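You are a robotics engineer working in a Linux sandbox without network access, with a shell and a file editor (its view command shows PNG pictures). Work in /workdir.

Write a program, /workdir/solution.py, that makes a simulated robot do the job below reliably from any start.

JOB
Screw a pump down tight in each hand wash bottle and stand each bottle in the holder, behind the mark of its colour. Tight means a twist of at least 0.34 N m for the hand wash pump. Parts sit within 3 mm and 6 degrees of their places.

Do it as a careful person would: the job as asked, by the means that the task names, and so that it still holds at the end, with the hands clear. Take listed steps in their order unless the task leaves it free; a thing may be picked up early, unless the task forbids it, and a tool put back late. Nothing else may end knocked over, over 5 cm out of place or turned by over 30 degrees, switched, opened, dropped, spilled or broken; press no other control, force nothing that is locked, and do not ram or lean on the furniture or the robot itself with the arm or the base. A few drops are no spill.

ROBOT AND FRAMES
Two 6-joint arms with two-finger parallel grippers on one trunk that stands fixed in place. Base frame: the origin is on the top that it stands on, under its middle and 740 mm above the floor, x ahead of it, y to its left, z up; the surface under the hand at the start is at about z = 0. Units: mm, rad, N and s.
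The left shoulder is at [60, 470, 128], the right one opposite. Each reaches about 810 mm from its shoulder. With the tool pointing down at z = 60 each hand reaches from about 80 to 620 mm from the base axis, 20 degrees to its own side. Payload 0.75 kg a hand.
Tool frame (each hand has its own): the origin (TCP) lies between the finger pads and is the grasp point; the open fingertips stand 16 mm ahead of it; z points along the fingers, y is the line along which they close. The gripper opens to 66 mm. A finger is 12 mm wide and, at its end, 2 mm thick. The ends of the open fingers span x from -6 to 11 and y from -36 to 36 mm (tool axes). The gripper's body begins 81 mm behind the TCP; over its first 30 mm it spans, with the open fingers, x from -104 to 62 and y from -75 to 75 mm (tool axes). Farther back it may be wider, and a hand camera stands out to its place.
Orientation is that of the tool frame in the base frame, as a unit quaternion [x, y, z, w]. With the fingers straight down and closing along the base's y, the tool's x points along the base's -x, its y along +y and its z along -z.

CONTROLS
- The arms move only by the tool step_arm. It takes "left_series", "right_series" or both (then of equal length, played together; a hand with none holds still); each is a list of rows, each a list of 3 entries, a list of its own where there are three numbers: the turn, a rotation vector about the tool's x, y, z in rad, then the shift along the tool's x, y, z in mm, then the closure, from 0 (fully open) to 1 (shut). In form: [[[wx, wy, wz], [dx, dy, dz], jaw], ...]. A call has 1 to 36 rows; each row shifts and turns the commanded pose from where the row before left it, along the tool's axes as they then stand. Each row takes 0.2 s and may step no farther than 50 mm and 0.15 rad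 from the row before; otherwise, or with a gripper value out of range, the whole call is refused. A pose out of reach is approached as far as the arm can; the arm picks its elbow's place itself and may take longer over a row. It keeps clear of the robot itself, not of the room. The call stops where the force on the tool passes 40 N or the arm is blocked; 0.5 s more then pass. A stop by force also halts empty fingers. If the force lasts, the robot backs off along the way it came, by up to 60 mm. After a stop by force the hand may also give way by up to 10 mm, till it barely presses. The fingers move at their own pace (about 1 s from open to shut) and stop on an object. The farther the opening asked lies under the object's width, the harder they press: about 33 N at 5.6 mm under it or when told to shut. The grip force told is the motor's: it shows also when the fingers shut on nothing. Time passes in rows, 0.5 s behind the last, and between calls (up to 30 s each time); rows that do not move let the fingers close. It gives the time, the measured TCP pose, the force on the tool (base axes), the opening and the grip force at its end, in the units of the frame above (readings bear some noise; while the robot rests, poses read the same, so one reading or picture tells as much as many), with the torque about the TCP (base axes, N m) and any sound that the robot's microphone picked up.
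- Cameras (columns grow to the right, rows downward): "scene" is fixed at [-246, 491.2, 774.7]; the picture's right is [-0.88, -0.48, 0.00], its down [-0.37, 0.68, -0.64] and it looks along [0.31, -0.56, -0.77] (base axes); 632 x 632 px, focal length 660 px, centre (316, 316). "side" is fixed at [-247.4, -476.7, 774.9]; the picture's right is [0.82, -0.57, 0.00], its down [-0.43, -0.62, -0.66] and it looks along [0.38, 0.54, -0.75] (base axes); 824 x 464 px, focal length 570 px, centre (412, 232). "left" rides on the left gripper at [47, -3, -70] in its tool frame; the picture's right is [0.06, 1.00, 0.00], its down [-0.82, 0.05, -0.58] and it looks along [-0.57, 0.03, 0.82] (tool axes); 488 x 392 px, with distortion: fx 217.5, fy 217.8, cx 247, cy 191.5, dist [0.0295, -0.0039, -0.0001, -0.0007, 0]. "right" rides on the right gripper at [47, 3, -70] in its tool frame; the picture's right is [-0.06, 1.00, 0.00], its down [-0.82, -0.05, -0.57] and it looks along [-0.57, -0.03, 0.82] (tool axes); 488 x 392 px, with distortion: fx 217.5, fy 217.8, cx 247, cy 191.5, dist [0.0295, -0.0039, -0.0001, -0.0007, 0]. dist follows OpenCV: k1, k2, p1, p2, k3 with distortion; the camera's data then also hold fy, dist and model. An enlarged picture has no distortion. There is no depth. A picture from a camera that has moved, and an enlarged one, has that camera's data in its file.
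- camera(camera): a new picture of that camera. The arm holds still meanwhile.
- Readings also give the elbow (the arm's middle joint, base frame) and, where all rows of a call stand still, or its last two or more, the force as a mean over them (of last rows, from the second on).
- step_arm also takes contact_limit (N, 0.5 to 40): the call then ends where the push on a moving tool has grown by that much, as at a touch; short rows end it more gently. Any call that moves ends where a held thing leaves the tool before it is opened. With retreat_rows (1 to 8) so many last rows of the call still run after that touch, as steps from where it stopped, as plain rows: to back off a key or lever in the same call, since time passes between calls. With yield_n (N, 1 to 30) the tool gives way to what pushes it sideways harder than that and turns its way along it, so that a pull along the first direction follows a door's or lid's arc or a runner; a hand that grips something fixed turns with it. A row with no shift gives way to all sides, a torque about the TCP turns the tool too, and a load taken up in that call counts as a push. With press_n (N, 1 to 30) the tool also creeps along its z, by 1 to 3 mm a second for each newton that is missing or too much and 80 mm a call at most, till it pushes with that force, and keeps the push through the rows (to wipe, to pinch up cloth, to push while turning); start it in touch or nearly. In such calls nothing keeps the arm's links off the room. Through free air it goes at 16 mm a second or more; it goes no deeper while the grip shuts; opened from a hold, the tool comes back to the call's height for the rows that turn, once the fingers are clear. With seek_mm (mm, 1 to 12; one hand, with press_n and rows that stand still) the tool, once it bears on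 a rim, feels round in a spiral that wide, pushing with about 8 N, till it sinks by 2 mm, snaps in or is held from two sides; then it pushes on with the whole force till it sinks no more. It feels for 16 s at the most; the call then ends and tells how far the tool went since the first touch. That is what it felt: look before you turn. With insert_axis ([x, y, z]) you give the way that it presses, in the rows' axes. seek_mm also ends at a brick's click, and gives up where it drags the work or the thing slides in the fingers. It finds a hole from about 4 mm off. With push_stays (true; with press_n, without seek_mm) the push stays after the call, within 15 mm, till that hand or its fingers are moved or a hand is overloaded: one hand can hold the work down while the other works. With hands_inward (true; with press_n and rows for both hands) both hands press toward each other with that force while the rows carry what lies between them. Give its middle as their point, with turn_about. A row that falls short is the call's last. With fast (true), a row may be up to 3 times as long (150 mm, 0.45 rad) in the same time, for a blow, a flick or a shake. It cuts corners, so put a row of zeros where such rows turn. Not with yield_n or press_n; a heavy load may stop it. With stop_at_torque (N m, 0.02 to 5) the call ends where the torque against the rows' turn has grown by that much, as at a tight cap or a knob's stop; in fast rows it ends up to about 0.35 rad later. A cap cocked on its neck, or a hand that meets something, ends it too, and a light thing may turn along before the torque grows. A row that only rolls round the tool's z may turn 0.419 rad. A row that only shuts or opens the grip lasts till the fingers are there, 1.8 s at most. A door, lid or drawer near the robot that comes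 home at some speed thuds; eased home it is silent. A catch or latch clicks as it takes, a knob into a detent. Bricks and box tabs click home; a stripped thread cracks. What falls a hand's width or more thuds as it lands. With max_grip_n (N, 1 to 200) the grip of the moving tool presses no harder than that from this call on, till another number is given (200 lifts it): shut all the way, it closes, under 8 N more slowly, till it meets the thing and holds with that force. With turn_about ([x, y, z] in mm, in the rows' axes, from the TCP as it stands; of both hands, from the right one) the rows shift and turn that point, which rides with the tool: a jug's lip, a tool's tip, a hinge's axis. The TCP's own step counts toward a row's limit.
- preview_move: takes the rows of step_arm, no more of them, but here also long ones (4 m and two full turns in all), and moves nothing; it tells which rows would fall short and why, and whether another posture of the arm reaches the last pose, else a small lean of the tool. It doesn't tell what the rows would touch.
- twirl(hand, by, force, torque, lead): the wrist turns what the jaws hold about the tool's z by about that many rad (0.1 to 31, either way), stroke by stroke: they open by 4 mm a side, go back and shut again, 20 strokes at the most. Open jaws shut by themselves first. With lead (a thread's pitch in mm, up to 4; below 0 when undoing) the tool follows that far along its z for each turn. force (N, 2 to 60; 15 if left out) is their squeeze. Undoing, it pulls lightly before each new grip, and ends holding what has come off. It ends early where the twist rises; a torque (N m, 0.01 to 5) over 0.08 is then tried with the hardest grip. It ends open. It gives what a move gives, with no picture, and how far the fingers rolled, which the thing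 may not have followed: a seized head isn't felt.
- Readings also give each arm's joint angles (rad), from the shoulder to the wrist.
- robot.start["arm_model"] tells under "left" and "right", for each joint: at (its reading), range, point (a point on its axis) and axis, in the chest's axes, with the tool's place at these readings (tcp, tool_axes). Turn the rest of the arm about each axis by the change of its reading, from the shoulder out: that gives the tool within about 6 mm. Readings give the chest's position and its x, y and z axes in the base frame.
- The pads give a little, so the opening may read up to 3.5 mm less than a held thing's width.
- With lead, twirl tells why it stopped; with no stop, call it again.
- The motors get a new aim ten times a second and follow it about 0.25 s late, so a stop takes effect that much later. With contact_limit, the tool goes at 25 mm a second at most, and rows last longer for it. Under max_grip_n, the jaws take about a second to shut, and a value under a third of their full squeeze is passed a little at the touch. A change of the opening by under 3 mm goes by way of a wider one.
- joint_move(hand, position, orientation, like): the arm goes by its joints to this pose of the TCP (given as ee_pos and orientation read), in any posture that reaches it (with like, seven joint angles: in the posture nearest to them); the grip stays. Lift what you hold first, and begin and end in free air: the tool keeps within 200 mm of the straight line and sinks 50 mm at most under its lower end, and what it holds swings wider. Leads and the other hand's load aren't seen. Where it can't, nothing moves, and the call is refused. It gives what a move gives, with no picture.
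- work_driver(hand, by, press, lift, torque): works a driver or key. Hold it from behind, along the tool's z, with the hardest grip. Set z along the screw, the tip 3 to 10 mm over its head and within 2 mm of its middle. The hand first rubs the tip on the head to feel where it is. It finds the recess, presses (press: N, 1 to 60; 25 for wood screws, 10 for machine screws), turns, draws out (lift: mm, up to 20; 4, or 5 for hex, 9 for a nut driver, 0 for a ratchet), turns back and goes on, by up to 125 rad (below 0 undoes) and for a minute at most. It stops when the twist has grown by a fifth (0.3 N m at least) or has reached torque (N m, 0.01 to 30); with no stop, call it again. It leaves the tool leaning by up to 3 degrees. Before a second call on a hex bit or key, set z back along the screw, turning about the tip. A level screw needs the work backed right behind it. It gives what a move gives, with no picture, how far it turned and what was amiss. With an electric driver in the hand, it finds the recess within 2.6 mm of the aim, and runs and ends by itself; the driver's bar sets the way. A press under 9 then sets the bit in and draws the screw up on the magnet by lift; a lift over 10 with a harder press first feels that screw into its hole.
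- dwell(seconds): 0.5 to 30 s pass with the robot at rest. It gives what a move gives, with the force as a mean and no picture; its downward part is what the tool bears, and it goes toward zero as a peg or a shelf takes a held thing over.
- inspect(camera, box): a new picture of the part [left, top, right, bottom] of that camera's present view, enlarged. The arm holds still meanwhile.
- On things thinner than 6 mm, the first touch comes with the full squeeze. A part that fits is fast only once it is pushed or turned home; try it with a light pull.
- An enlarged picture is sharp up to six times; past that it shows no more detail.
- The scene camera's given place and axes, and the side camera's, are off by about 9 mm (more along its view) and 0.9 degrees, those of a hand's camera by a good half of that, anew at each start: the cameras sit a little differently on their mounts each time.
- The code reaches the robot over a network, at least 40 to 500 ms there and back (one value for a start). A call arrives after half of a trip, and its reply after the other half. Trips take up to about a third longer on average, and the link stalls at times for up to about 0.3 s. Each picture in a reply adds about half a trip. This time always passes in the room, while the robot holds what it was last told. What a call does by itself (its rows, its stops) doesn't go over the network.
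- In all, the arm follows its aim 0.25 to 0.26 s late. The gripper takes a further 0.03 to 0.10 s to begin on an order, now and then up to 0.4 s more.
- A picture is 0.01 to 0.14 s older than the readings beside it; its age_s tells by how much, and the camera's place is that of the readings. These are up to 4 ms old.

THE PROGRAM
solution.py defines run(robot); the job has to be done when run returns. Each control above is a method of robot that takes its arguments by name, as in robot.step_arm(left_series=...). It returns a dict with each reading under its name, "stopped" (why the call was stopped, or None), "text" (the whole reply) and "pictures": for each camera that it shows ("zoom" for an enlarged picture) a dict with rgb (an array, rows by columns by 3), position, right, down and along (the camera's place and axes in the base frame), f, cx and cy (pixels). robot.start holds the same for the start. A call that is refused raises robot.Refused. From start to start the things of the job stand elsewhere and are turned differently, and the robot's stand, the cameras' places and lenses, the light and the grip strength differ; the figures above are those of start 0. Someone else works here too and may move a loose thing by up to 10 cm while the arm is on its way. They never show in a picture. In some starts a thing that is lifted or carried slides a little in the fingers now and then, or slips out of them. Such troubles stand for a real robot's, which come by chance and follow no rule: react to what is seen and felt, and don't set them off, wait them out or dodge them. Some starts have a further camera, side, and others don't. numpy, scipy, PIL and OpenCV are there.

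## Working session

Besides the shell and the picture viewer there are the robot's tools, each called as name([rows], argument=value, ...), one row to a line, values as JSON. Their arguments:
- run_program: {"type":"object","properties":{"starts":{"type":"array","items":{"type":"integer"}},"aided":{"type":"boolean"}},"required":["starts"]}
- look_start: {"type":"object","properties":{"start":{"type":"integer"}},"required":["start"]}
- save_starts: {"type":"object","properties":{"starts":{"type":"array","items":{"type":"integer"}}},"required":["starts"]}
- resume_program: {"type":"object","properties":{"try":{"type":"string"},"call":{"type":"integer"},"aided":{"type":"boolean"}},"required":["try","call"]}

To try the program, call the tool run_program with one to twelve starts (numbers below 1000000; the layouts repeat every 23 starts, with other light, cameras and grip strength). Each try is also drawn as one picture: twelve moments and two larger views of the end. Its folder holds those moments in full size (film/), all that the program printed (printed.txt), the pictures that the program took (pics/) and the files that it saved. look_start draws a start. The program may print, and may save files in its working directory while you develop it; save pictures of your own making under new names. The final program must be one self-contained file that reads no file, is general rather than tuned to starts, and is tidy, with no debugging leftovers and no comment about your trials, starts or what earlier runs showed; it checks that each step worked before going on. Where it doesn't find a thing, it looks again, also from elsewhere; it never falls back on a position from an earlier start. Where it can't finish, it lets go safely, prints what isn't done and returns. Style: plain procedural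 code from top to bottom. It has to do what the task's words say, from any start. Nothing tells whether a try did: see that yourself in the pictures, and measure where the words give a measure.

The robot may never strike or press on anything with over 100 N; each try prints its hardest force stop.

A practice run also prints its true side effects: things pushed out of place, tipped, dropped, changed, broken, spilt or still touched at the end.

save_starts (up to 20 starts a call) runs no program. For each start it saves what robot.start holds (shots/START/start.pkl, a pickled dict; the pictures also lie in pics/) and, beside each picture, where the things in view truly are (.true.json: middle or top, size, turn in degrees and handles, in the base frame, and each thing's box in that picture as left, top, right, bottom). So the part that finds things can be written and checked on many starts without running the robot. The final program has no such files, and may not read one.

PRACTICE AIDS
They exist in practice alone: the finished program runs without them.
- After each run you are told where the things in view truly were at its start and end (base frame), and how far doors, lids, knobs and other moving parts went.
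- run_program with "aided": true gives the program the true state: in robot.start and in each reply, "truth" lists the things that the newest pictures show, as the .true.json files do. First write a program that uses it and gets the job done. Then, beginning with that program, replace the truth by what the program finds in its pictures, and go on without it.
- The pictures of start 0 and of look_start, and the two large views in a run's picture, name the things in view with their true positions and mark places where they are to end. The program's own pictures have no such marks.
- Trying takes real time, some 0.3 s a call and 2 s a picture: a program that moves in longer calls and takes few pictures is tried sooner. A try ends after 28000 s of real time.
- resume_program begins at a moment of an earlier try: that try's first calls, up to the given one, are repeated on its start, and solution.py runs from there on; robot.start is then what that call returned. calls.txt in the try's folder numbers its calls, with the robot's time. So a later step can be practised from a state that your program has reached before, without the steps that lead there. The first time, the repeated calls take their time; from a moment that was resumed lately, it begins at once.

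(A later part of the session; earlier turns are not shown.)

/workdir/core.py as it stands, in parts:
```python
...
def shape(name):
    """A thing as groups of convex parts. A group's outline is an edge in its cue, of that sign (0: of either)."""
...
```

View /workdir/v/m231b.png

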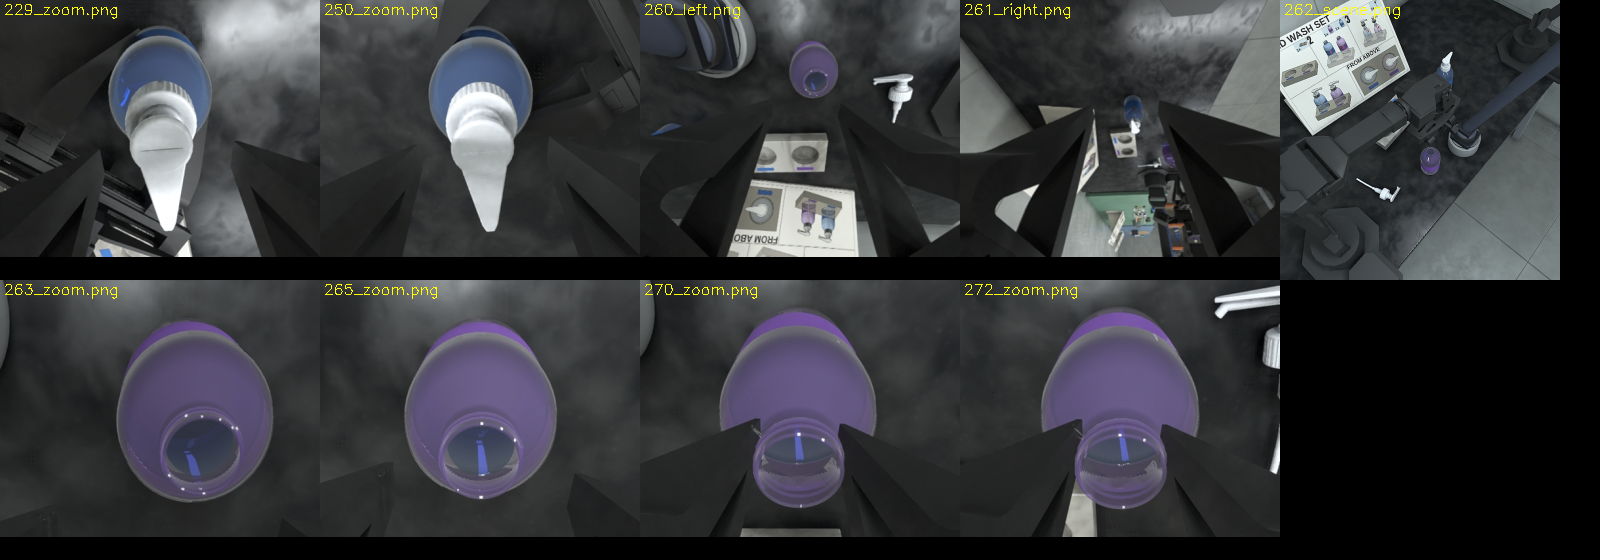

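```bash
cd /workdir && sed -n 900,1400p solution.py
```

```text
    if name in S["collar"] and view["f"] > np.linalg.norm((view["eye"] - T)[:3, 3]):
        spread[2] = 0.2
        result = fit(view, name, at_rest(name, nozzle_found(view, result[0], S["collar"][name])), spread, reaches[2:])
    twins = [other for other in S["things"] if other != name and kind(other) == kind(name) == "pump"]
    apart = all(ball_gap(placed(result[0], name), placed(where(twin), twin)) > -4 for twin in twins)
    enough = result[2] > 0.45 * len(outline_points(view, name, result[0]))
    return result if result[1] > (share or least) and enough and apart else None


def find(view, name, near=(200.0, 0.0), radius=700.0, spread=None):
    """Looks for a thing on the table in one view. Returns what fit does, or None."""
    best = None
    for T in rough_finds(view, name, np.array(near[:2]), radius):
        result = match(view, name, T, spread)
        if result and (best is None or result[1] * result[2] > 1.05 * best[1] * best[2]):
            best = result
        if best and best[1] > (0.93 if name == "holder" else 0.8):
            break
    return best


# ---------------------------------------------------------------- learning where the hands truly are

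# Where each hand's camera is meant to sit in the tool's frame.
MOUNT = {"left": frame([47.25, -2.9, -70.5], [-0.5744, 0.035, 0.8178], [0.0606, 0.9982, 0]),
         "right": frame([47.25, 2.9, -70.5], [-0.5744, -0.035, 0.8178], [-0.0606, 0.9982, 0])}
# How far an arm may be off: its joints' zeros, its camera's mount and its foot.
ARM_SPREAD = np.r_[0.02, 0.012, 0.012, 0.05, 0.015, 0.05, [0.01] * 3, [6.0] * 3, [0.008] * 3, [2.0] * 3]


def set_errors(hand, v):
    foot = flat(*SHOULDER[hand][:2])
    S[hand].update(errors=v.copy(), offset=v[:6].copy(), mount=MOUNT[hand] @ twist(v[6:12]),
                   base=foot @ twist(v[12:]) @ inv(foot))


def sighting(view, T, information, era):
    """The holder as a hand saw it. era counts how often the holder had been moved by then."""
    floor = np.diag([0.001] * 3 + [0.25] * 3) ** 2
    turned = np.kron(np.eye(2), T[:3, :3])
    doubt = 0.15 * turned.T @ np.linalg.inv(information + 1e-3 * np.eye(6)) @ turned + floor
    return dict(hand=view["camera"], angles=view["angles"], seen=inv(view["eye"]) @ T, era=era,
                weights=np.linalg.cholesky(np.linalg.inv(doubt)).T)


def solve_arms(sightings):
    """Finds both arms' errors and the holder's place together. Returns each sighting's misfit."""
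    hands, Q, seen, eras, weights = (np.array([s[key] for s in sightings])
                                     for key in ("hand", "angles", "seen", "era", "weights"))
    spread = np.r_[ARM_SPREAD, ARM_SPREAD, [1, 300, 300] * (eras.max() + 1)]
    holder = levelled(S["things"]["holder"])

    def misses(v):
        eyes = np.zeros_like(seen)
        for hand, errors in zip(HANDS, v[:36].reshape(2, 18)):
            set_errors(hand, errors)
            eyes[hands == hand] = chain(hand, Q[hands == hand] + errors[:6])[0] @ S[hand]["mount"]
        places = np.array([holder @ flat(x, y, yaw) for yaw, x, y in v[36:].reshape(-1, 3)])
        D = np.linalg.inv(eyes @ seen) @ places[eras]
        d = np.c_[Rotation.from_matrix(D[:, :3, :3]).as_rotvec(), D[:, :3, 3]]
        return np.r_[np.einsum("nij,nj->ni", weights, d).ravel(), v / spread]

    v = np.r_[S["left"]["errors"], S["right"]["errors"], np.zeros(len(spread) - 36)]
    for loss, steps in (("linear", 3), ("cauchy", 8)):
        v = least_squares(misses, v, x_scale=spread, loss=loss, f_scale=2.5, max_nfev=steps, method="dogbox").x
    misfit = np.sqrt((misses(v)[:6 * len(sightings)].reshape(-1, 6) ** 2).mean(1))
    S["things"]["holder"] = holder @ flat(v[-2], v[-1], v[-3])
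    return misfit


# ---------------------------------------------------------------- looking about

BOTTLES = ("blue bottle", "purple bottle")
PUMPS = ("first pump", "second pump")
# The share of a thing's outline that has to show for a look from afar to count.
PLAIN = 0.73


def near_hand(point):
    return "left" if point[1] > 0 else "right"


def park(hand):
    """Takes a hand high up to its own side, its camera toward the middle of the table."""
    side = -SENSE[hand]
    travel(hand, ik(hand, frame([210, side * 380, 340], [0, -side * 0.2, -1], [0, side, 0]))[0])


def viewpoints(hand, target, distances, slopes, margin, count=500):
    """Rows of joint angles from which the hand's camera has the target above its fingers."""
    random, poses = S["random"], []
    for _ in range(count):
        slope, roll = random.uniform(*slopes), random.uniform(-np.pi, np.pi)
        back = np.cos(slope) * heading(random.uniform(-np.pi, np.pi)) + np.sin(slope) * UP
        aim = frame(target + random.uniform(*distances) * back, -back, heading(roll))
        poses.append(aim @ pose(rot([-random.uniform(0.25, 0.45), random.uniform(-0.2, 0.2), 0]), 0))
    Q = ik(hand, np.array(poses) @ inv(S[hand]["mount"]))
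    Q = Q[slack(hand, Q) > 0.08]
    return Q[clearance(hand, Q) > margin] if len(Q) else Q


def share_in_view(view, name):
    return visible(view, outline_points(view, name, S["things"][name], 8), [name]).mean()


def glance(cameras, names):
    """Notes roughly where those of the things are that are still missing."""
    for camera in cameras:
        if all(name in S["things"] for name in names):
            return
        view = picture(camera)
        for name in names:
            found = None if name in S["things"] else find(view, name)
            if found:
                S["things"][name] = found[0]


def sweep(names):
    """Looks for things, from ever new places, till each is roughly found."""
    glance(S["fixed"], names)
    for attempt in range(14):
        missing = [name for name in names if name not in S["things"]]
        if not missing:
            return
        hand = HANDS[attempt % 2]
        if attempt >= 2:
            park(OTHER[hand])
            target = np.array([S["random"].uniform(0, 400), -SENSE[hand] * S["random"].uniform(0, 400), 0])
            Q = viewpoints(hand, target, (400, 480), (1.0, 1.57), 60)
            Q = Q[chain(hand, Q)[0][:, 2, 3] > 320] if len(Q) else Q
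            if len(Q):
                travel(hand, Q[np.abs(Q - angles(hand)).sum(1).argmin()])
        glance([hand], names)
    missing = [name for name in names if name not in S["things"]]
    if missing:
        raise Trouble("not found: " + ", ".join(missing))


def refind(view, name, least):
    """A thing's pose near where it was, if a view shows at least that share of its outline; else None."""
    T = S["things"][name]
    found = match(view, name, T)
    if not found or found[1] < 0.8:
        other = find(view, name, T[:2, 3], 150)
        plain = other and other[1] * other[2] > 0.5 * len(outline_points(view, name, other[0]))
        if plain and (not found or other[1] > found[1]):
            found = other
    return found[0] if found and found[1] > least else None


def recheck(view, names, least=0.0):
    """Brings the places of things up to date from a hand's view. Returns those that it found."""
    names = [name for name in names if name in S["things"] and share_in_view(view, name) > 0.55]
    found = {name: refind(view, name, least) for name in names}
    found = {name: T for name, T in found.items() if T is not None}
    S["things"].update(found)
    return set(found)


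def examine(name):
    """Takes a hand's camera to where it sees a thing well, and notes the thing's place. Returns that hand."""
    tried = []
    for _ in range(6):
        sweep([name])
        T = S["things"][name]
        hand = near_hand(T[:3, 3])
        park(OTHER[hand])
        target = corners(name, T, 0).mean(0)
        distances = (430, 560) if name == "leaflet" else (230, 330)
        Q = viewpoints(hand, target, distances, (0.5 if name == "leaflet" else 0.8, 1.3), 45)
        Q = [q for q in Q if all(np.abs(q - old).max() > 0.6 for old in tried)]
        Q = sorted(Q, key=lambda q: np.abs(q - angles(hand)).sum())[:40]
        if Q:
            tried.append(max(Q, key=lambda q: min(share_in_view(blank_view(hand, q), name), 0.95)))
            travel(hand, tried[-1])
            if recheck(picture(hand), [name]):
                return hand
        del S["things"][name]
    raise Trouble(f"the {name} was not found")


def note_collar(view, bottle, height):
    """Notes the height and the nozzle's way of the pump in a bottle. Returns its pose, or None if none shows."""
    T = moved(nozzle_found(view, S["things"][bottle], height), height * UP)
    T, share, *_ = best_fit(view, "pump top", T, [0.04, 0.04, 0.1, 2.5, 2.5, 3], own=[bottle])
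    if share < 0.65 or abs(T[2, 3] - ON_NECK) > 14:
        return None
    S["things"][bottle], S["collar"][bottle] = levelled(T), T[2, 3]
    return T


def confirm(names):
    """Makes sure of the places of things."""
    sweep(names)
    sure = set()
    for hand in HANDS:
        wanted = [name for name in names if name not in sure or near_hand(S["things"][name][:3, 3]) == hand]
        sure |= recheck(picture(hand), wanted, PLAIN)
    for name in names:
        if name not in sure:
            examine(name)


def take_stock():
    """Makes sure which bottles have a pump in them, and so how many pumps lie about."""
    for bottle in BOTTLES:
        if bottle not in S["tight"]:
            S["collar"].pop(bottle, None)
            hand = examine(bottle)
            note_collar(picture(hand, corners(bottle, S["things"][bottle], 45)), bottle, ON_NECK + 3)
            park(hand)
    loose = PUMPS[len(S["collar"]):]
    if len(loose) != len(S["pumps"]):
        S["things"] = {name: T for name, T in S["things"].items() if name not in PUMPS}
        S["pumps"] = list(loose)


def survey():
    """Makes sure of the place of every thing."""
    for hand in HANDS:
        park(hand)
    S["floor"] = 120.0
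    confirm(["leaflet", "holder"])
    if S["setbacks"]:
        take_stock()
    confirm([*BOTTLES, *S["pumps"]])
    for hand in HANDS:
        park(hand)
    S["floor"] = 0.0


def align(camera):
    """Corrects a fixed camera's pose, so that it shows the things where the hands' cameras do."""
    view, points, seen = picture(camera), [], []
    for name, T in S["things"].items():
        found = find(view, name, T[:2, 3], 70)
        if found:
            X = apply(inv(found[0]), outline_points(view, name, found[0], 12))
            X = X * [0, 0, 1] if kind(name) in ("pump", "bottle") else X
            points.append(apply(T, X))
            seen.append(pixels(view, apply(found[0], X)))

    def misses(d):
        uv = pixels(dict(view, eye=view["eye"] @ twist(d)), np.vstack(points))
        return np.r_[(uv - np.vstack(seen)).ravel(), d / [0.005, 0.005, 0.005, 3, 3, 5]]

    if len(points) >= 3:
        S["fixed"][camera] = view["eye"] @ twist(least_squares(misses, np.zeros(6), loss="soft_l1").x)
        S["aligned"].append(camera)


def watch():
    """Looks, without moving, whether someone has shifted a thing, and notes its new place."""
    left = [name for name in S["things"] if not any(name in S[hand]["load"] or name == S[hand]["steadies"]
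                                                    for hand in HANDS)]
    for camera in [*HANDS, *S["aligned"]]:
        names = [name for name in left if share_in_view(blank_view(camera), name) > 0.7]
        view = picture(camera) if names else None
        for name in names:
            T = refind(view, name, PLAIN)
            if T is not None:
                left.remove(name)
                if np.linalg.norm((T - where(name))[:2, 3]) > (35 if name == "leaflet" else 14):
                    S["things"][name] = T


def calibrate():
    """Shows the holder to both hands in many postures, and learns from that how the arms are off."""
    sightings, good, era = [], {hand: [] for hand in HANDS}, 0
    for turn in range(10):
        hand = HANDS[turn % 2]
        if min(len(seen) for seen in good.values()) >= 9:
            return
        park(OTHER[hand])
        distances, margin = ((260, 360), 60) if len(good[hand]) < 3 else ((190, 320), 35)
        Q = viewpoints(hand, S["things"]["holder"][:3, 3], distances, (0.75, 1.57), margin)[:60]
        Q = [q for q in Q if share_in_view(blank_view(hand, q), "holder") > 0.9]
        chosen = []
        while len(chosen) < min(5, len(Q)):
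            chosen.append(Q[cdist(Q, good[hand] + chosen + [angles(hand)]).min(1).argmax()])
        while chosen:
            travel(hand, chosen.pop(cdist(chosen, [angles(hand)]).argmin()), margin=margin)
            view, holder = picture(hand), S["things"]["holder"]
            loose = [0.1] * 3 + [30] * 3
            found = match(view, "holder", holder, loose)
            if not found or found[1] < 0.9:
                found = find(view, "holder", holder[:2, 3], 170, loose)
            if not found:
                continue
            if np.linalg.norm(found[0][:2, 3] - holder[:2, 3]) > (70, 40, 25, 15, 10)[min(len(good[hand]), 4)]:
                era += 1
            sightings.append(sighting(view, found[0], found[3], era))
            misfit = solve_arms(sightings)
            good = {h: [s["angles"] for s, m in zip(sightings, misfit) if s["hand"] == h and m < 3] for h in HANDS}
    raise Trouble("the arms could not be measured against the holder")


# ---------------------------------------------------------------- choosing grips and places

# How the steadying hand leans and how high it grips; how high the TCP is on a bottle's neck.
SIDE_LEAN, SIDE_HEIGHT, NECK_GRIP = 0.235, 52.0, 115.0
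# How high a collar's middle is as the tube clears the neck, as it meets the rim and as it rests on the thread.
ABOVE_NECK, ON_RIM, ON_NECK = 230.0, 119.7, 112.5
# A collar's thickness, the fingers' opening round it or a neck, and where a pump is taken by its tube.
COLLAR, AJAR, TUBE_GRIP = 30.5, 45.0, -72.0
CIRCLE = np.arange(-12, 12) * np.pi / 12
PLACES = np.array([[x, y, 0.0] for x in range(-20, 330, 15) for y in range(-360, 361, 15)])


def backed(T, distance):
    return moved(T, -distance * T[:3, 2])


def side_grip(place, azimuth):
    ahead = np.cos(SIDE_LEAN) * heading(azimuth) - np.sin(SIDE_LEAN) * UP
    return frame(place + SIDE_HEIGHT * UP, ahead, -UP)


def top_grip(point, azimuth, tilt=0.0):
    """A pose that points down, with its x toward the azimuth, and leans that way by tilt."""
    return frame(point, -UP, heading(azimuth)) @ pose(rot([0, -tilt, 0]), 0)


def lying_grip(T, tilt, turn=0.0, cant=0.0, along=0.0):
    """A pose on a pump that lies at T, that far along from its collar. cant leans it across the pump."""
    grip = top_grip(T[:3, 3] + along * T[:3, 2], bearing(T[:3, 2]) + turn, tilt) @ pose(rot([cant, 0, 0]), 0)
    return backed(grip, 6 + 12 * abs(cant))


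def jaws_for(name, grip):
    """The opening on the way to a grip, given in the thing's frame, and the thickness that is gripped."""
    if kind(name) == "pump" and grip[2, 3] < TUBE_GRIP / 2:
        return 20.0, 4.0
    return AJAR, 24.5 if kind(name) == "bottle" and name not in S["collar"] else COLLAR


def standing_grip(bottle, T, turn, tilt=0.0):
    """A pose on the collar of the pump in a bottle at T, with the nozzle between the fingers."""
    return backed(top_grip(T[:3, 3] + S["collar"][bottle] * UP, bearing(T[:3, 0]) + turn, tilt), 7)


def grip_leeway(hand, grips, skip, opening=AJAR, other=None, backs=(0, 35, 70), lifts=()):
    """The least leeway along the straight way in to each of some grips, and at some heights over it."""
    poses = [P for T in grips for P in [moved(T, lift * UP) for lift in lifts] + [backed(T, back) for back in backs]]
    room = leeway(hand, poses, skip, opening, other).reshape(len(grips), -1).min(1)
    jumps = np.abs(np.diff(ik(hand, np.array(poses)).reshape(len(grips), -1, 6), axis=1)).max((1, 2))
    return np.where(jumps < 0.7, room, np.minimum(room, -1.0))


def fitting_grip(hand, pump, skip=(), other=None):
    """The best grip for taking a lying pump to a bottle, in the pump's frame, and its leeway."""
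    T = S["things"][pump]
    grips = [lying_grip(T, tilt) for tilt in (0.58, 0.5, 0.42)]
    room = grip_leeway(hand, grips, (pump, "table", *skip), other=other, backs=(0, 35, 70, 105))
    best = (np.minimum(room, 18) - 2 * np.arange(len(grips))).argmax()
    return inv(T) @ grips[best], room[best]


def insertion_leeway(hand, place, grip, skip, other=None):
    """The leeway for lowering a pump into a bottle and drawing the hand back, for each yaw in CIRCLE."""
    down, up = ([flat(*place[:2], yaw, z) @ grip for yaw in CIRCLE] for z in (ON_NECK, ABOVE_NECK))
    swing = np.abs(ik(hand, np.array(down)) - ik(hand, np.array(up))).max(1)
    room = np.minimum(grip_leeway(hand, down, skip, other=other, backs=(0, 45)), leeway(hand, up, skip, AJAR, other))
    return np.where(swing < 0.9, room, -1.0)


def screwing_room(hand, place, skip):
    """The least clearance of a hand that rolls all round on a collar at place."""
    Q = ik(hand, top_grip(place + ON_NECK * UP, 0.0)).repeat(len(CIRCLE), 0)
    Q[:, 5] = CIRCLE
    return clearance(hand, Q, skip, AJAR).min()


def spot_gaps(name, poses):
    """How far a thing would be from the table's edge and all else, at each of some poses."""
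    balls, poses = placed(np.eye(4), name), np.array(poses)
    P = balls[:, :3] @ poses[:, :3, :3].transpose(0, 2, 1) + poses[:, None, :3, 3]
    others = np.vstack([placed(T, other) for other, T in S["things"].items() if kind(other) in BALLS and other != name])
    near = (cdist(P.reshape(-1, 3), others[:, :3]) - others[:, 3]).min(1).reshape(P.shape[:2])
    return (np.minimum(np.minimum(near, P[..., 0] - TABLE[0, 0]), room_gap(P)) - balls[:, 3]).min(1)


@contextmanager
def supposing(poses):
    """For a while, takes things to be at other poses, or away where the pose is None."""
    real = S["things"]
    S["things"] = {name: T for name, T in {**real, **poses}.items() if T is not None}
    try:
        yield
    finally:
        S["things"] = real


def workable(bottle, pump, top, place, azimuth, margin=12):
    """Whether one hand can steady a bottle at a place while the other, top, fetches the pump and screws it in."""
    side, hold, skip = OTHER[top], side_grip(place, azimuth), (bottle, "table", "arm")
    if grip_leeway(side, [hold], skip, OPEN)[0] < 9 or screwing_room(top, place, skip) < 12:
        return False
    if not pump:
        return True
    T, other = S["things"][pump], ik(side, hold)
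    with supposing({bottle: flat(*place[:2])}):
        grip, free = fitting_grip(top, pump, other=other)
    lifted = np.vstack([placed(moved(T, -back * (T @ grip)[:3, 2]), pump) for back in (0, 40, 80)])
    centres, radii = arm_balls(side, other)
    free = min(free, ball_gap(lifted, np.c_[centres[0], radii]) - 5)
    return free > margin and insertion_leeway(top, place, grip, (bottle, pump), other).max() > margin


def stations(bottle, pump, top):
    """Yields (place, azimuth of the steadying hand) for work on a bottle, best first. pump may be None."""
    side, skip = OTHER[top], (bottle, "table", "arm")
    places = np.r_[[S["things"][bottle][:3, 3] * [1, 1, 0]], PLACES]
    gaps = spot_gaps(bottle, [flat(*place[:2]) for place in places])
    apart = cdist(places, places)
    way = dijkstra(apart * (apart < 35) * (gaps > 11), indices=0).clip(0, 1000)
    reach = np.linalg.norm((places - SHOULDER[top])[:, :2], axis=1)
    near = (gaps > 14) & (reach < 500) & (way < (400 if pump else 2000))
    tries = [(k, bearing(places[k] - SHOULDER[side]) + turn) for k in np.flatnonzero(near)
             for turn in np.arange(-1.2, 1.21, 0.12)]
    room = leeway(side, [side_grip(places[k], azimuth) for k, azimuth in tries], skip) if tries else []
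    merit = [min(free, gaps[k], 22) - 0.02 * way[k] + (8 if pump else 100) * (k == 0) + 0.08 * min(places[k, 0], 40)
             + S["random"].uniform(0, 4 * S["setbacks"]) for free, (k, _) in zip(room, tries)]
    for i in [i for i in np.argsort(merit)[::-1] if room[i] > 9][:300]:
        place, azimuth = places[tries[i][0]], tries[i][1]
        if workable(bottle, pump, top, place, azimuth):
            yield place, azimuth


def pump_spots(pump, hand):
    """Poses to which a lying pump may be shifted for the hand to take it well, best first."""
    T = at_rest(pump, S["things"][pump])
    centred = moved(T, -T[:3, 3] * [1, 1, 0])
    spots = [(flat(x, y, turn) @ centred, turn) for x, y, _ in PLACES[::3] for turn in CIRCLE[::2]
             if np.hypot(x - T[0, 3], y - T[1, 3]) < 330 and near_hand([x, y]) == hand]
    gaps = spot_gaps(pump, [spot for spot, _ in spots])
    spots = [(*spots[k], gaps[k]) for k in np.flatnonzero(gaps > 15)]
    room = grip_leeway(hand, [lying_grip(spot, 0.58) for spot, _, _ in spots], (pump, "table", "arm"))
    merit = [min(gap, 50) + min(free, 40) + 0.05 * spot[0, 3] - 0.1 * np.linalg.norm((spot - T)[:3, 3])
             - 4 * abs(turn) + S["random"].uniform(0, 10) for (spot, turn, gap), free in zip(spots, room)]
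    return [spots[i][0] for i in np.argsort(merit)[::-1] if room[i] > 18]


def clearing_spots(bottle, pump, top):
    """Poses to which a pump may be shifted so that there is a good station for the bottle."""
    with supposing({pump: None}):
        free = list(islice(stations(bottle, None, top), 120))
    spots, good = pump_spots(pump, top)[:600], []

    def suits(spot, place, azimuth):
        with supposing({pump: spot}):
            return spot_gaps(bottle, [flat(*place[:2])])[0] > 25 and workable(bottle, pump, top, place, azimuth, 15)

    for place, azimuth in free[::len(free) // 12 + 1]:
        good += islice((spot for spot in spots if suits(spot, place, azimuth)), 30)
        if len(good) > 8:
            break
    return good or list(S["random"].permutation(spots)[:60])


def carrying_grips(name):
    """The poses in which a hand may take a thing from above, each with a penalty."""
    T = S["things"][name]
    if kind(name) == "pump":
        return [(lying_grip(T, tilt, turn, cant, along), 10 * abs(tilt) + turn + 16 * abs(cant) - 0.06 * along)
                for turn, along in ((0, 0), (np.pi, 0), (np.pi, TUBE_GRIP)) for cant in (-0.25, 0, 0.25)
                for tilt in np.arange(-0.6, 0.61, 0.2)]
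    if name in S["collar"]:
        return [(standing_grip(name, T, turn, tilt), 25 * abs(tilt)) for turn in (0, np.pi)
                for tilt in np.arange(-0.45, 0.46, 0.15)]
    return [(top_grip(T[:3, 3] + NECK_GRIP * UP, azimuth, tilt), 40 * abs(tilt))
            for azimuth in CIRCLE for tilt in (-0.2, 0, 0.2)]


def level_route(hand, grip, start, goal, height):
    """Legs of a way that takes a held thing, level and that high, from above one pose to above another."""
    held = moved(start, -start[:3, 3] * [1, 1, 0]) @ grip

    def joints(X):
        return ik(hand, np.array([flat(300 * x, 300 * y, turn, height) @ held for x, y, turn in X]))

    ends = np.array([[*start[:2, 3] / 300, 0], [*goal[:2, 3] / 300, bearing((goal @ inv(start))[:3, 0])]])
    if np.nanmax(np.abs(np.diff(joints(np.linspace(*ends, 40))[:, 5])), initial=0) > np.pi:
        ends[1, 2] -= 2 * np.pi * np.sign(ends[1, 2])
    return route(hand, ends, 9, ("table", "arm"), joints)


def plan_carry(name, goals, height):
    """A hand, its grip in the thing's frame and one of the goals that it can carry it to; or None."""
    T, skip = at_rest(name, S["things"][name]), (name, "table", "arm")
    grips, choices = carrying_grips(name), []
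    for hand in HANDS if goals else ():
        for grip, penalty in grips:
            free = grip_leeway(hand, [grip], skip, jaws_for(name, inv(T) @ grip)[0], lifts=[height])[0]
            first = ik(hand, grip)[0]
            if free < 0 or abs(first[5]) > ROLL:
                continue
            ends = np.array(goals) @ inv(T) @ grip
            for k, (room, last) in enumerate(zip(grip_leeway(hand, ends, skip, lifts=[height]), ik(hand, ends))):
                if room > 6 and abs(last[5]) < ROLL:
                    merit = min(free, 25) + min(room, 25) - penalty - 2 * np.abs(last - first).sum()
```

```bash
cd /workdir && sed -n 1400,1910p solution.py
```

```text
                    merit = min(free, 25) + min(room, 25) - penalty - 2 * np.abs(last - first).sum()
                    merit += S["random"].uniform(0, 4 * S["setbacks"]) - 10 * k / len(goals)
                    choices.append((merit, hand, inv(T) @ grip, goals[k]))
    for _, hand, grip, goal in sorted(choices, key=lambda choice: -choice[0])[:8]:
        S[hand]["load"] = {name: inv(grip)}
        try:
            level_route(hand, grip, T, goal, height)
            return hand, grip, goal
        except Trouble:
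            continue
        finally:
            S[hand]["load"] = {}
    return None


def plan_stopover(bottle, goals, height):
    """A plan that takes a bottle to a free spot from which it can be carried on to a goal; or None."""
    here, end = S["things"][bottle], goals[0]
    spots = [flat(x, y, bearing(end[:3, 0])) for x, y, _ in PLACES[::2] if np.hypot(*(here[:2, 3] - [x, y])) > 25]
    spots = [spot for spot, gap in zip(spots, spot_gaps(bottle, spots)) if gap > 15]
    spots.sort(key=lambda T: abs(T[1, 3]) + 0.3 * np.linalg.norm((T - end)[:2, 3]) + S["random"].uniform(0, 120))
    for spot in spots[:12]:
        with supposing({bottle: spot}):
            onward = plan_carry(bottle, goals, height)
        plan = onward and plan_carry(bottle, [spot], height)
        if plan:
            return plan
    return None


# ---------------------------------------------------------------- taking, carrying and setting down

# How high things are carried over the table, and over the holder.
LOW_CARRY, HIGH_CARRY = 18.0, 41.0


def sight(hand, name):
    """Looks closely at a thing from where the hand is. Notes its place and returns the view."""
    T = S["things"][name]
    view = picture(hand, corners(name, T, 15))
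    found = match(view, name, T, share=0.4)
    if found and found[1] > 0.65:
        S["things"][name] = found[0]
    elif not (found and np.linalg.norm((found[0] - T)[:3, 3]) < 3 or recheck(picture(hand), [name])):
        raise Trouble(f"the {name} is not where it was")
    return view


def grasp(hand, name, grip, thickness):
    """Slides the open hand to a grip and closes it."""
    if slide(hand, grip, 6, within=1.0):
        raise Trouble(f"the {hand} hand met something on its way to the {name}")
    if abs(set_jaws(hand, 0) - thickness) > 4:
        raise Trouble(f"the {name} is not in the {hand} hand")
    S[hand]["held width"] = width(hand)


def holding(hand):
    """Whether the fingers are still as far apart as when they gripped."""
    return S[hand]["jaw"] == 1 and width(hand) > 0.7 * S[hand]["held width"] - 0.5


def take(hand, name, grip_at, opening, thickness):
    """Closes a hand on a thing. grip_at gives the tool's pose from the thing's."""
    def before(distance):
        return backed(grip_at(S["things"][name]), distance)

    def check_room():
        if grip_leeway(hand, [before(0)], (name, "table"), opening)[0] < -4:
            raise Trouble(f"the {hand} hand has no room at the {name}")

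    if abs(width(hand) - opening) > 3:
        set_jaws(hand, opening)
    check_room()
    way = np.vstack(route(hand, [angles(hand), ik(hand, before(70))[0]], 22))
    for q in way[chain(hand, way)[0][:, 2, 3] > 180][-1:]:
        travel(hand, q)
    watch()
    for _ in range(3):
        check_room()
        travel(hand, ik(hand, before(70))[0])
        sight(hand, name)
        if np.linalg.norm((before(70) - tool(hand))[:3, 3]) < 14:
            break
    check_room()
    slide(hand, before(32), within=2.0)
    sight(hand, name)
    if np.linalg.norm((before(32) - tool(hand))[:3, 3]) > 9:
        raise Trouble(f"the {name} has moved under the hand")
    grasp(hand, name, before(0), thickness)


def pick(hand, name, grip):
    """Takes hold of a thing in order to carry it, at a grip given in the thing's frame."""
    take(hand, name, lambda T: T @ grip, *jaws_for(name, grip))
    T = S["things"][name]
    S[hand].update(load={name: inv(tool(hand)) @ T}, home=at_rest(name, T), laden=kind(name) == "bottle")


def in_hand(hand, name):
    """Checks that a thing is still held, and measures how it lies. Returns the grip in its frame."""
    if not holding(hand):
        raise Trouble(f"the {name} has slipped out of the hand")
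    T = where(name)
    view = picture(hand, corners(name, T, 12))
    found = held_fit(view, name, T, tool(hand))
    if found[1] < 0.55:
        raise Trouble(f"the {name} does not lie in the hand as it should")
    S[hand]["load"][name] = inv(tool(hand)) @ found[0]
    return inv(S[hand]["load"][name])


def bring(hand, name, T, speed=5, within=None):
    """Takes a held thing along a straight line to a pose."""
    if slide(hand, T @ inv(S[hand]["load"][name]), speed, within):
        raise Trouble(f"the {hand} arm was stopped while it held the {name}")


def release(hand, distance=70):
    """Opens a hand and draws it back along its fingers."""
    for name in S[hand]["load"]:
        S["things"][name] = at_rest(name, where(name))
    opening = OPEN if S[hand]["steadies"] else max(AJAR, width(hand))
    S[hand].update(load={}, laden=False, steadies=None)
    set_jaws(hand, opening)
    slide(hand, backed(tool(hand), distance))


def carry(hand, name, goal, height):
    """Lifts a held thing and takes it, level, to above a pose."""
    start = at_rest(name, where(name))
    start[2, 3] = at_rest(name, flat(*TABLE[0]) @ start)[2, 3]
    bring(hand, name, moved(start, height * UP))
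    grip = in_hand(hand, name)
    if np.linalg.norm((where(name) - moved(start, height * UP))[:3, 3]) > 3:
        bring(hand, name, moved(start, height * UP))
    run_legs(hand, level_route(hand, grip, start, goal, height), 16)
    in_hand(hand, name)


def set_down(hand, name, goal, within=2.0):
    """Lowers a held thing to a pose in which it rests, and lets go."""
    bring(hand, name, moved(goal, 3 * UP), within=within)
    S[hand]["laden"] = False
    bring(hand, name, moved(goal, -1.0 * UP), 2)
    release(hand)
    sight(hand, name)


def lower_into_pocket(hand, bottle):
    """Stands a bottle that hangs over the holder in its pocket."""
    for attempt in range(7):
        if not recheck(picture(hand), ["holder"]):
            watch()
        in_hand(hand, bottle)
        goal = pocket(bottle)
        if np.linalg.norm((goal - where(bottle))[:2, 3]) > 12:
            raise Trouble("the holder has moved")
        aim = moved(goal, 1.8 * (attempt > 1) * heading(2.4 * attempt))
        bring(hand, bottle, moved(aim, (HOLDER_TOP + 4 - POCKET_FLOOR) * UP), 3, within=0.8)
        bring(hand, bottle, moved(aim, (HOLDER_TOP - 7 - POCKET_FLOOR) * UP), 2)
        in_hand(hand, bottle)
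        if where(bottle)[2, 3] < HOLDER_TOP - 3.5:
            return set_down(hand, bottle, moved(levelled(where(bottle)), POCKET_FLOOR * UP), None)
        bring(hand, bottle, moved(goal, (HIGH_CARRY - 4 - POCKET_FLOOR) * UP))
    raise Trouble(f"the {bottle} does not go into its pocket")


def shift(name, goals, heights, end=set_down):
    """Carries a thing to one of some poses, as low as it can, if need be by way of a stopover."""
    for hand in HANDS:
        if S[hand]["jaw"] < 1 and tool(hand)[2, 3] < 150:
            park(hand)
    for stopover in (True, False):
        for height in heights:
            last = plan = plan_carry(name, goals, height)
            if not plan and stopover and kind(name) == "bottle":
                plan = plan_stopover(name, goals, height)
            if plan:
                break
        else:
            raise Trouble(f"no hand can carry the {name} to its place")
        hand, grip, goal = plan
        park(OTHER[hand])
        pick(hand, name, grip)
        carry(hand, name, goal, height)
        if last:
            return end(hand, name, goal)
        set_down(hand, name, goal)


# ---------------------------------------------------------------- fitting a pump

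# The twist that counts as tight, and the wrist's own friction that shows in its reading.
TIGHT, WRIST_FRICTION = 0.34, 0.06
PITCH = 3.2


def steady(hand, bottle, azimuth):
    """Grips a standing bottle from the side, and holds it down lightly so that the arm cannot creep up with it."""
    take(hand, bottle, lambda T: side_grip(T[:3, 3], azimuth), OPEN, 55.5)
    S[hand].update(steadies=bottle, drag=np.zeros(6))
    slide(hand, moved(tool(hand), -1.5 * UP))


def sink(hand, pump, T):
    """Lowers a held pump gently to a pose. Returns whether it got there upright."""
    slide(hand, T @ inv(S[hand]["load"][pump]), 5, contact_limit=15)
    in_hand(hand, pump)
    off = (where(pump) - T)[:3, 3]
    return np.linalg.norm(off) < 7 and off[2] < 4 and lean(where(pump)) < 0.12


def circle(hand, T, radius):
    """Takes the tool once round a pose, level, at that distance."""
    follow(hand, ik(hand, [moved(T, radius * heading(angle)) for angle in np.arange(0, 7.5, 0.45)]))


def seat(hand, pump, T):
    """Gets the collar of a pump that is at T over the neck, circling on the rim if it rests there."""
    bring(hand, pump, T, 3, within=0.8)
    aim = moved(T, (ON_RIM - 3.5 - T[2, 3]) * UP) @ inv(S[hand]["load"][pump])
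    slide(hand, aim, 3)
    for radius in (1.5, 2.5, 3.5, 4.5, 3.0, None):
        in_hand(hand, pump)
        here = where(pump)
        if here[2, 3] < ON_RIM - 2:
            bring(hand, pump, moved(here, (ON_NECK - here[2, 3]) * UP), 2)
            return True
        if not radius or lean(here) > 0.12:
            return False
        circle(hand, aim, radius)


def insert(hand, pump, bottle):
    """Takes a lying pump and lowers it into a steadied bottle till its collar rests on the neck."""
    pick(hand, pump, fitting_grip(hand, pump)[0])
    bring(hand, pump, moved(where(pump), -35 * tool(hand)[:3, 2]))
    grip = in_hand(hand, pump)
    room = insertion_leeway(hand, S["things"][bottle][:3, 3], grip, (bottle, pump))
    best = (np.minimum(room, 25) + 0.2 * (np.roll(room, 1) + np.roll(room, -1)).clip(0, 40)).argmax()
    if room[best] < 4:
        raise Trouble(f"the {hand} hand has no room over the {bottle}")

    def over(height):
        """The pump's pose at a height; higher up it is the bent tube's end that is amid the neck."""
        T = flat(*S["things"][bottle][:2, 3], CIRCLE[best], height)
        return moved(T, -3 * (height > 170) * T[:3, 0])

    travel(hand, ik(hand, over(ABOVE_NECK) @ grip)[0], 30)
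    for _ in range(3):
        in_hand(hand, pump)
        sight_neck(hand, bottle)
        bring(hand, pump, over(ABOVE_NECK - 10), within=1.5)
        if all(sink(hand, pump, over(height)) for height in (198, 150)) and seat(hand, pump, over(ON_RIM + 5)):
            S["collar"][bottle] = ON_NECK
            S["things"][bottle] = levelled(where(pump))
            S[hand]["load"] = {}
            S["pumps"].remove(pump)
            del S["things"][pump]
            return release(hand, 45)
        bring(hand, pump, moved(where(pump), (ABOVE_NECK - where(pump)[2, 3]) * UP))
        in_hand(hand, pump)
        bring(hand, pump, over(ABOVE_NECK))
    raise Trouble(f"the {pump} does not go into the {bottle}")


def sight_neck(hand, bottle):
    """Measures a steadied bottle's place past the pump that hangs over it."""
    T = S["things"][bottle]
    view, neck = picture(hand, corners(bottle, T, 10)), bottle.replace("bottle", "neck")
    fits = [fit(view, neck, moved(T, [x, y, 0]), [0.005, 0.005, 0, 4, 4, 1], (2, 1.5, 1.2), own=[bottle])
            for x in (-3, 0, 3) for y in (-3, 0, 3)]
    found = max(fits, key=lambda result: result[1] - 0.03 * np.linalg.norm((result[0] - T)[:2, 3]))
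    if found[1] > 0.75 and found[2] > 40:
        S["things"][bottle] = levelled(found[0])


def sight_collar(hand, bottle):
    """Measures the pump in a bottle: notes its height and its nozzle's way, and returns its lean."""
    T = note_collar(sight(hand, bottle), bottle, S["collar"][bottle])
    if T is None:
        raise Trouble(f"the pump does not sit in the {bottle} as it should")
    return lean(T)


def twist_felt(hand):
    """The torque against the hand's clockwise roll, as the wrist's motor reads it."""
    axis = Rotation.from_quat(S["now"][hand + "_orientation"]).as_matrix()[:, 2]
    return -np.dot(S["now"][hand + "_torque"], axis)


def take_collar(hand, bottle, way):
    """Grips a pump's collar from above, with the wrist wound back for a stroke that way (1 is clockwise)."""
    def wound(turn):
        roll = way * SENSE[hand] * ik(hand, standing_grip(bottle, S["things"][bottle], turn))[0, 5]
        return roll if roll > 0.05 - ROLL else np.inf

    for _ in range(2):
        turn = min((0, np.pi), key=wound)
        travel(hand, ik(hand, backed(standing_grip(bottle, S["things"][bottle], turn), 48))[0], margin=10)
        sight_collar(hand, bottle)
        grip = standing_grip(bottle, S["things"][bottle], turn)
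        if abs(ik(hand, grip)[0, 5] - angles(hand)[5]) < 0.4:
            break
    grasp(hand, "collar", grip, COLLAR)


def ease_off_rim(hand):
    """Circles a gripped collar that rests on the neck's rim, so that it drops over the neck."""
    aim = moved(tool(hand), -3.5 * UP)
    for radius in (1.5, 2.5, 3.5, 4.5):
        circle(hand, aim, radius)
    release(hand, 48)


def stroke(hand, bottle, way, readings):
    """Rolls the gripped pump till the wrist is at its end, the pump is tight or the fingers slip.

    Adds each twist felt to readings, and returns whether the fingers slipped.
    """
    start, T = tool(hand), S["things"][bottle]
    first = ik(hand, start)[0, 5]
    rolled, rise, peak, slipped, span = 0.0, 0.0, 0.0, False, ROLL - way * SENSE[hand] * first
    while rolled < span - 0.01 and not slipped:
        firm = way > 0 and len(readings) > 0 and readings[-1] > idle_twist(readings) + 0.09
        angle = min(0.07 if firm else 0.25 if len(readings) > 20 else 0.35, span - rolled)
        rolled, rise = rolled + angle, rise + angle if firm else 0.0
        Q = ik(hand, moved(start, -way * (0.8 + PITCH * (rolled - rise) / (2 * np.pi)) * UP)).repeat(3, 0)
        Q[:, 5] = first + way * SENSE[hand] * (rolled - angle * np.array([2, 1, 0]) / 3)
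        if follow(hand, Q) or not holding(hand):
            raise Trouble(f"the {hand} hand lost its hold on the pump")
        readings.append(twist_felt(hand))
        peak = max(peak, readings[-1])
        if peak > tight_reading(readings) + 0.1:
            break
        fading = peak > max(tight_reading(readings), readings[-1] + 0.13)
        slipped = fading or rise > 0.8 or width(hand) < S[hand]["held width"] - 1.5
    S["things"][bottle] = T @ flat(0, 0, -way * rolled)
    S["collar"][bottle] -= way * PITCH * (rolled - rise) / (2 * np.pi)
    release(hand, 48)
    return slipped


def idle_twist(readings):
    """What the wrist reads while the pump runs freely on its thread."""
    return np.clip(np.median(readings), 0.08, 0.2)


def tight_reading(readings):
    """What the wrist reads at the least twist that counts as tight."""
    return TIGHT + max(WRIST_FRICTION, idle_twist(readings) - 0.06)


def screw(hand, bottle):
    """Turns the pump in a steadied bottle, stroke by stroke, till it is down and tight."""
    readings, slips = [], 0
    for _ in range(12):
        take_collar(hand, bottle, 1)
        if S["collar"][bottle] > ON_RIM - 2.5:
            ease_off_rim(hand)
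            continue
        slips += stroke(hand, bottle, 1, readings)
        peak, least = max(readings), tight_reading(readings)
        if peak < least + 0.1 - 0.02 * min(slips, 4):
            continue
        if sight_collar(hand, bottle) < 0.06 and S["collar"][bottle] < ON_NECK - 2.8:
            return S["tight"].add(bottle)
        for _ in range(2):
            take_collar(hand, bottle, -1)
            stroke(hand, bottle, -1, [])
        readings, slips = [], 0
    raise Trouble(f"the pump in the {bottle} does not get tight")


def next_pump(bottle):
    """The free pump for a bottle, such that both bottles have short ways to their pumps."""
    others = [other for other in BOTTLES if other != bottle and other not in S["collar"]]

    def apart(a, b):
        return np.sum((S["things"][a] - S["things"][b])[:2, 3] ** 2)

    return min(S["pumps"], key=lambda pump: apart(bottle, pump) - sum(apart(other, pump) for other in others))


def fit_pump(bottle):
    """Brings a bottle to where both hands can work on it, and screws a pump into it."""
    pump = None if bottle in S["collar"] else next_pump(bottle)
    top = near_hand(S["things"][pump or bottle][:3, 3])
    for _ in range(3):
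        handy = not pump or fitting_grip(top, pump, (bottle, "arm"))[1] > 12
        station = next(stations(bottle, pump, top), None) if handy else None
        if station or not pump:
            break
        shift(pump, clearing_spots(bottle, pump, top), [LOW_CARRY, HIGH_CARRY])
    if not station:
        raise Trouble(f"there is no place to work on the {bottle}")
    place, azimuth = station
    if np.linalg.norm(place[:2] - S["things"][bottle][:2, 3]) > 1:
        shift(bottle, [flat(*place[:2], yaw) for yaw in sorted(CIRCLE, key=abs)], [LOW_CARRY, HIGH_CARRY])
    park(top)
    steady(OTHER[top], bottle, azimuth)
    if pump:
        insert(top, pump, bottle)
    screw(top, bottle)
    park(top)
    release(OTHER[top])
    park(OTHER[top])


# ---------------------------------------------------------------- the job

def begin(robot):
    """Sets up the state, and draws both hands up and back from the things."""
    S.update(robot=robot, now=robot.start, lens=robot.start["pictures"], random=np.random.default_rng(0),
             things={}, pumps=list(PUMPS), collar={}, tight=set(), aligned=[], floor=120.0,
             setbacks=0, failures=(Trouble, robot.Refused, ValueError))
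    S["fixed"] = {camera: given_eye(data) for camera, data in S["lens"].items() if camera not in HANDS}
    for hand in HANDS:
        S[hand] = dict(jaw=0.0, drag=np.zeros(6), load={}, laden=False, steadies=None, barred=[])
        set_errors(hand, np.zeros(18))
        S[hand]["command"] = rest_command(hand)
    for hand in HANDS:
        T = tool(hand)
        goal = SHOULDER[hand] + 270 * heading(bearing(T[:3, 3] - SHOULDER[hand])) + 212 * UP
        follow(hand, paced(hand, line(hand, T, pose(T[:3, :3], goal)), 36))


def standing_right(bottle):
    """Whether a bottle, as last seen, stands in its pocket."""
    if bottle not in S["tight"] or not {bottle, "holder"} <= set(S["things"]):
        return False
    return np.linalg.norm((S["things"][bottle] - pocket(bottle))[:2, 3]) < 8


def put_back(hand, name):
    """Returns a held thing to where it was taken from."""
    home = S[hand]["home"]
    if kind(name) == "bottle":
        carry(hand, name, home, HIGH_CARRY if where(name)[2, 3] > LOW_CARRY + 5 or name in S["tight"] else LOW_CARRY)
    elif where(name)[2, 3] > 100:
        bring(hand, name, moved(where(name), max(ABOVE_NECK - where(name)[2, 3], 0) * UP))
        travel(hand, ik(hand, moved(home, 25 * UP) @ inv(S[hand]["load"][name]))[0], 30)
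    else:
        carry(hand, name, home, max(where(name)[2, 3] - home[2, 3], LOW_CARRY))
    set_down(hand, name, home)


def let_go():
    """Sets down what the hands hold, frees them and takes them up; the steadying hand goes last."""
    S["floor"] = 0.0
    for hand in sorted(HANDS, key=lambda hand: S[hand]["steadies"] is not None):
        for free in (put_back_load, open_up, park):
            try:
                free(hand)
            except S["failures"] as trouble:
                print("While letting go:", trouble)


def put_back_load(hand):
    for name in list(S[hand]["load"]):
        if holding(hand):
            put_back(hand, name)


def open_up(hand):
    if S[hand]["jaw"] == 1 or S[hand]["load"] or tool(hand)[2, 3] < 150:
        release(hand, 50)


def work():
    """Does all that is still to be done; raises Trouble where a step fails."""
    if "measured" not in S:
        for hand in HANDS:
            park(hand)
        S["floor"] = 120.0
        sweep(["leaflet", "holder"])
        calibrate()
        S["measured"] = True
    survey()
    for camera in S["fixed"]:
        if camera not in S["aligned"]:
            align(camera)
    order = BOTTLES[::-1] if S["setbacks"] % 2 else BOTTLES
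    for bottle in order:
        if bottle not in S["tight"]:
            fit_pump(bottle)
    for bottle in sorted(order, key=lambda bottle: S["things"][bottle][2, 3] < POCKET_FLOOR / 2):
        if not standing_right(bottle):
            shift(bottle, [pocket(bottle)], [HIGH_CARRY], lambda hand, name, _: lower_into_pocket(hand, name))
    survey()
    if not all(standing_right(bottle) for bottle in BOTTLES):
        raise Trouble("a bottle is not in its pocket")


def run(robot):
    begin(robot)
    while S["setbacks"] < 8:
        try:
            work()
            print("Both pumps are tight and both bottles stand in the holder.")
            return
        except S["failures"] as trouble:
            print("Trouble:", trouble)
            S["setbacks"] += 1
            let_go()
    for bottle in BOTTLES:
        if bottle not in S["tight"]:
            print(f"Not done: the {bottle} has no tight pump.")
        if not standing_right(bottle):
            print(f"Not done: the {bottle} is not in the holder.")
```

```bash
cd /workdir && cat > mont.py <<'E'
import cv2,numpy as np,glob,os,sys
run,a,b=sys.argv[1],int(sys.argv[2]),int(sys.argv[3])
fs=[f for f in sorted(glob.glob(f'runs/{run}/pics/*.png')) if a<=int(os.path.basename(f).split('_')[0])<=b]
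ims=[]
for f in fs:
    im=cv2.imread(f); s=min(400/im.shape[1],340/im.shape[0]); im=cv2.resize(im,None,fx=s,fy=s,interpolation=cv2.INTER_AREA)
    o=np.zeros((340,400,3),np.uint8); o[:im.shape[0],:im.shape[1]]=im[:340,:400]; cv2.putText(o,os.path.basename(f),(3,14),0,.5,(0,255,255)); ims.append(o)
while len(ims)%4: ims.append(ims[0]*0)
cv2.imwrite('v/m.png',np.vstack([np.hstack(ims[i:i+4]) for i in range(0,len(ims),4)]))
E
python3 mont.py 038_start231 276 316
```

```text
(no output)
```

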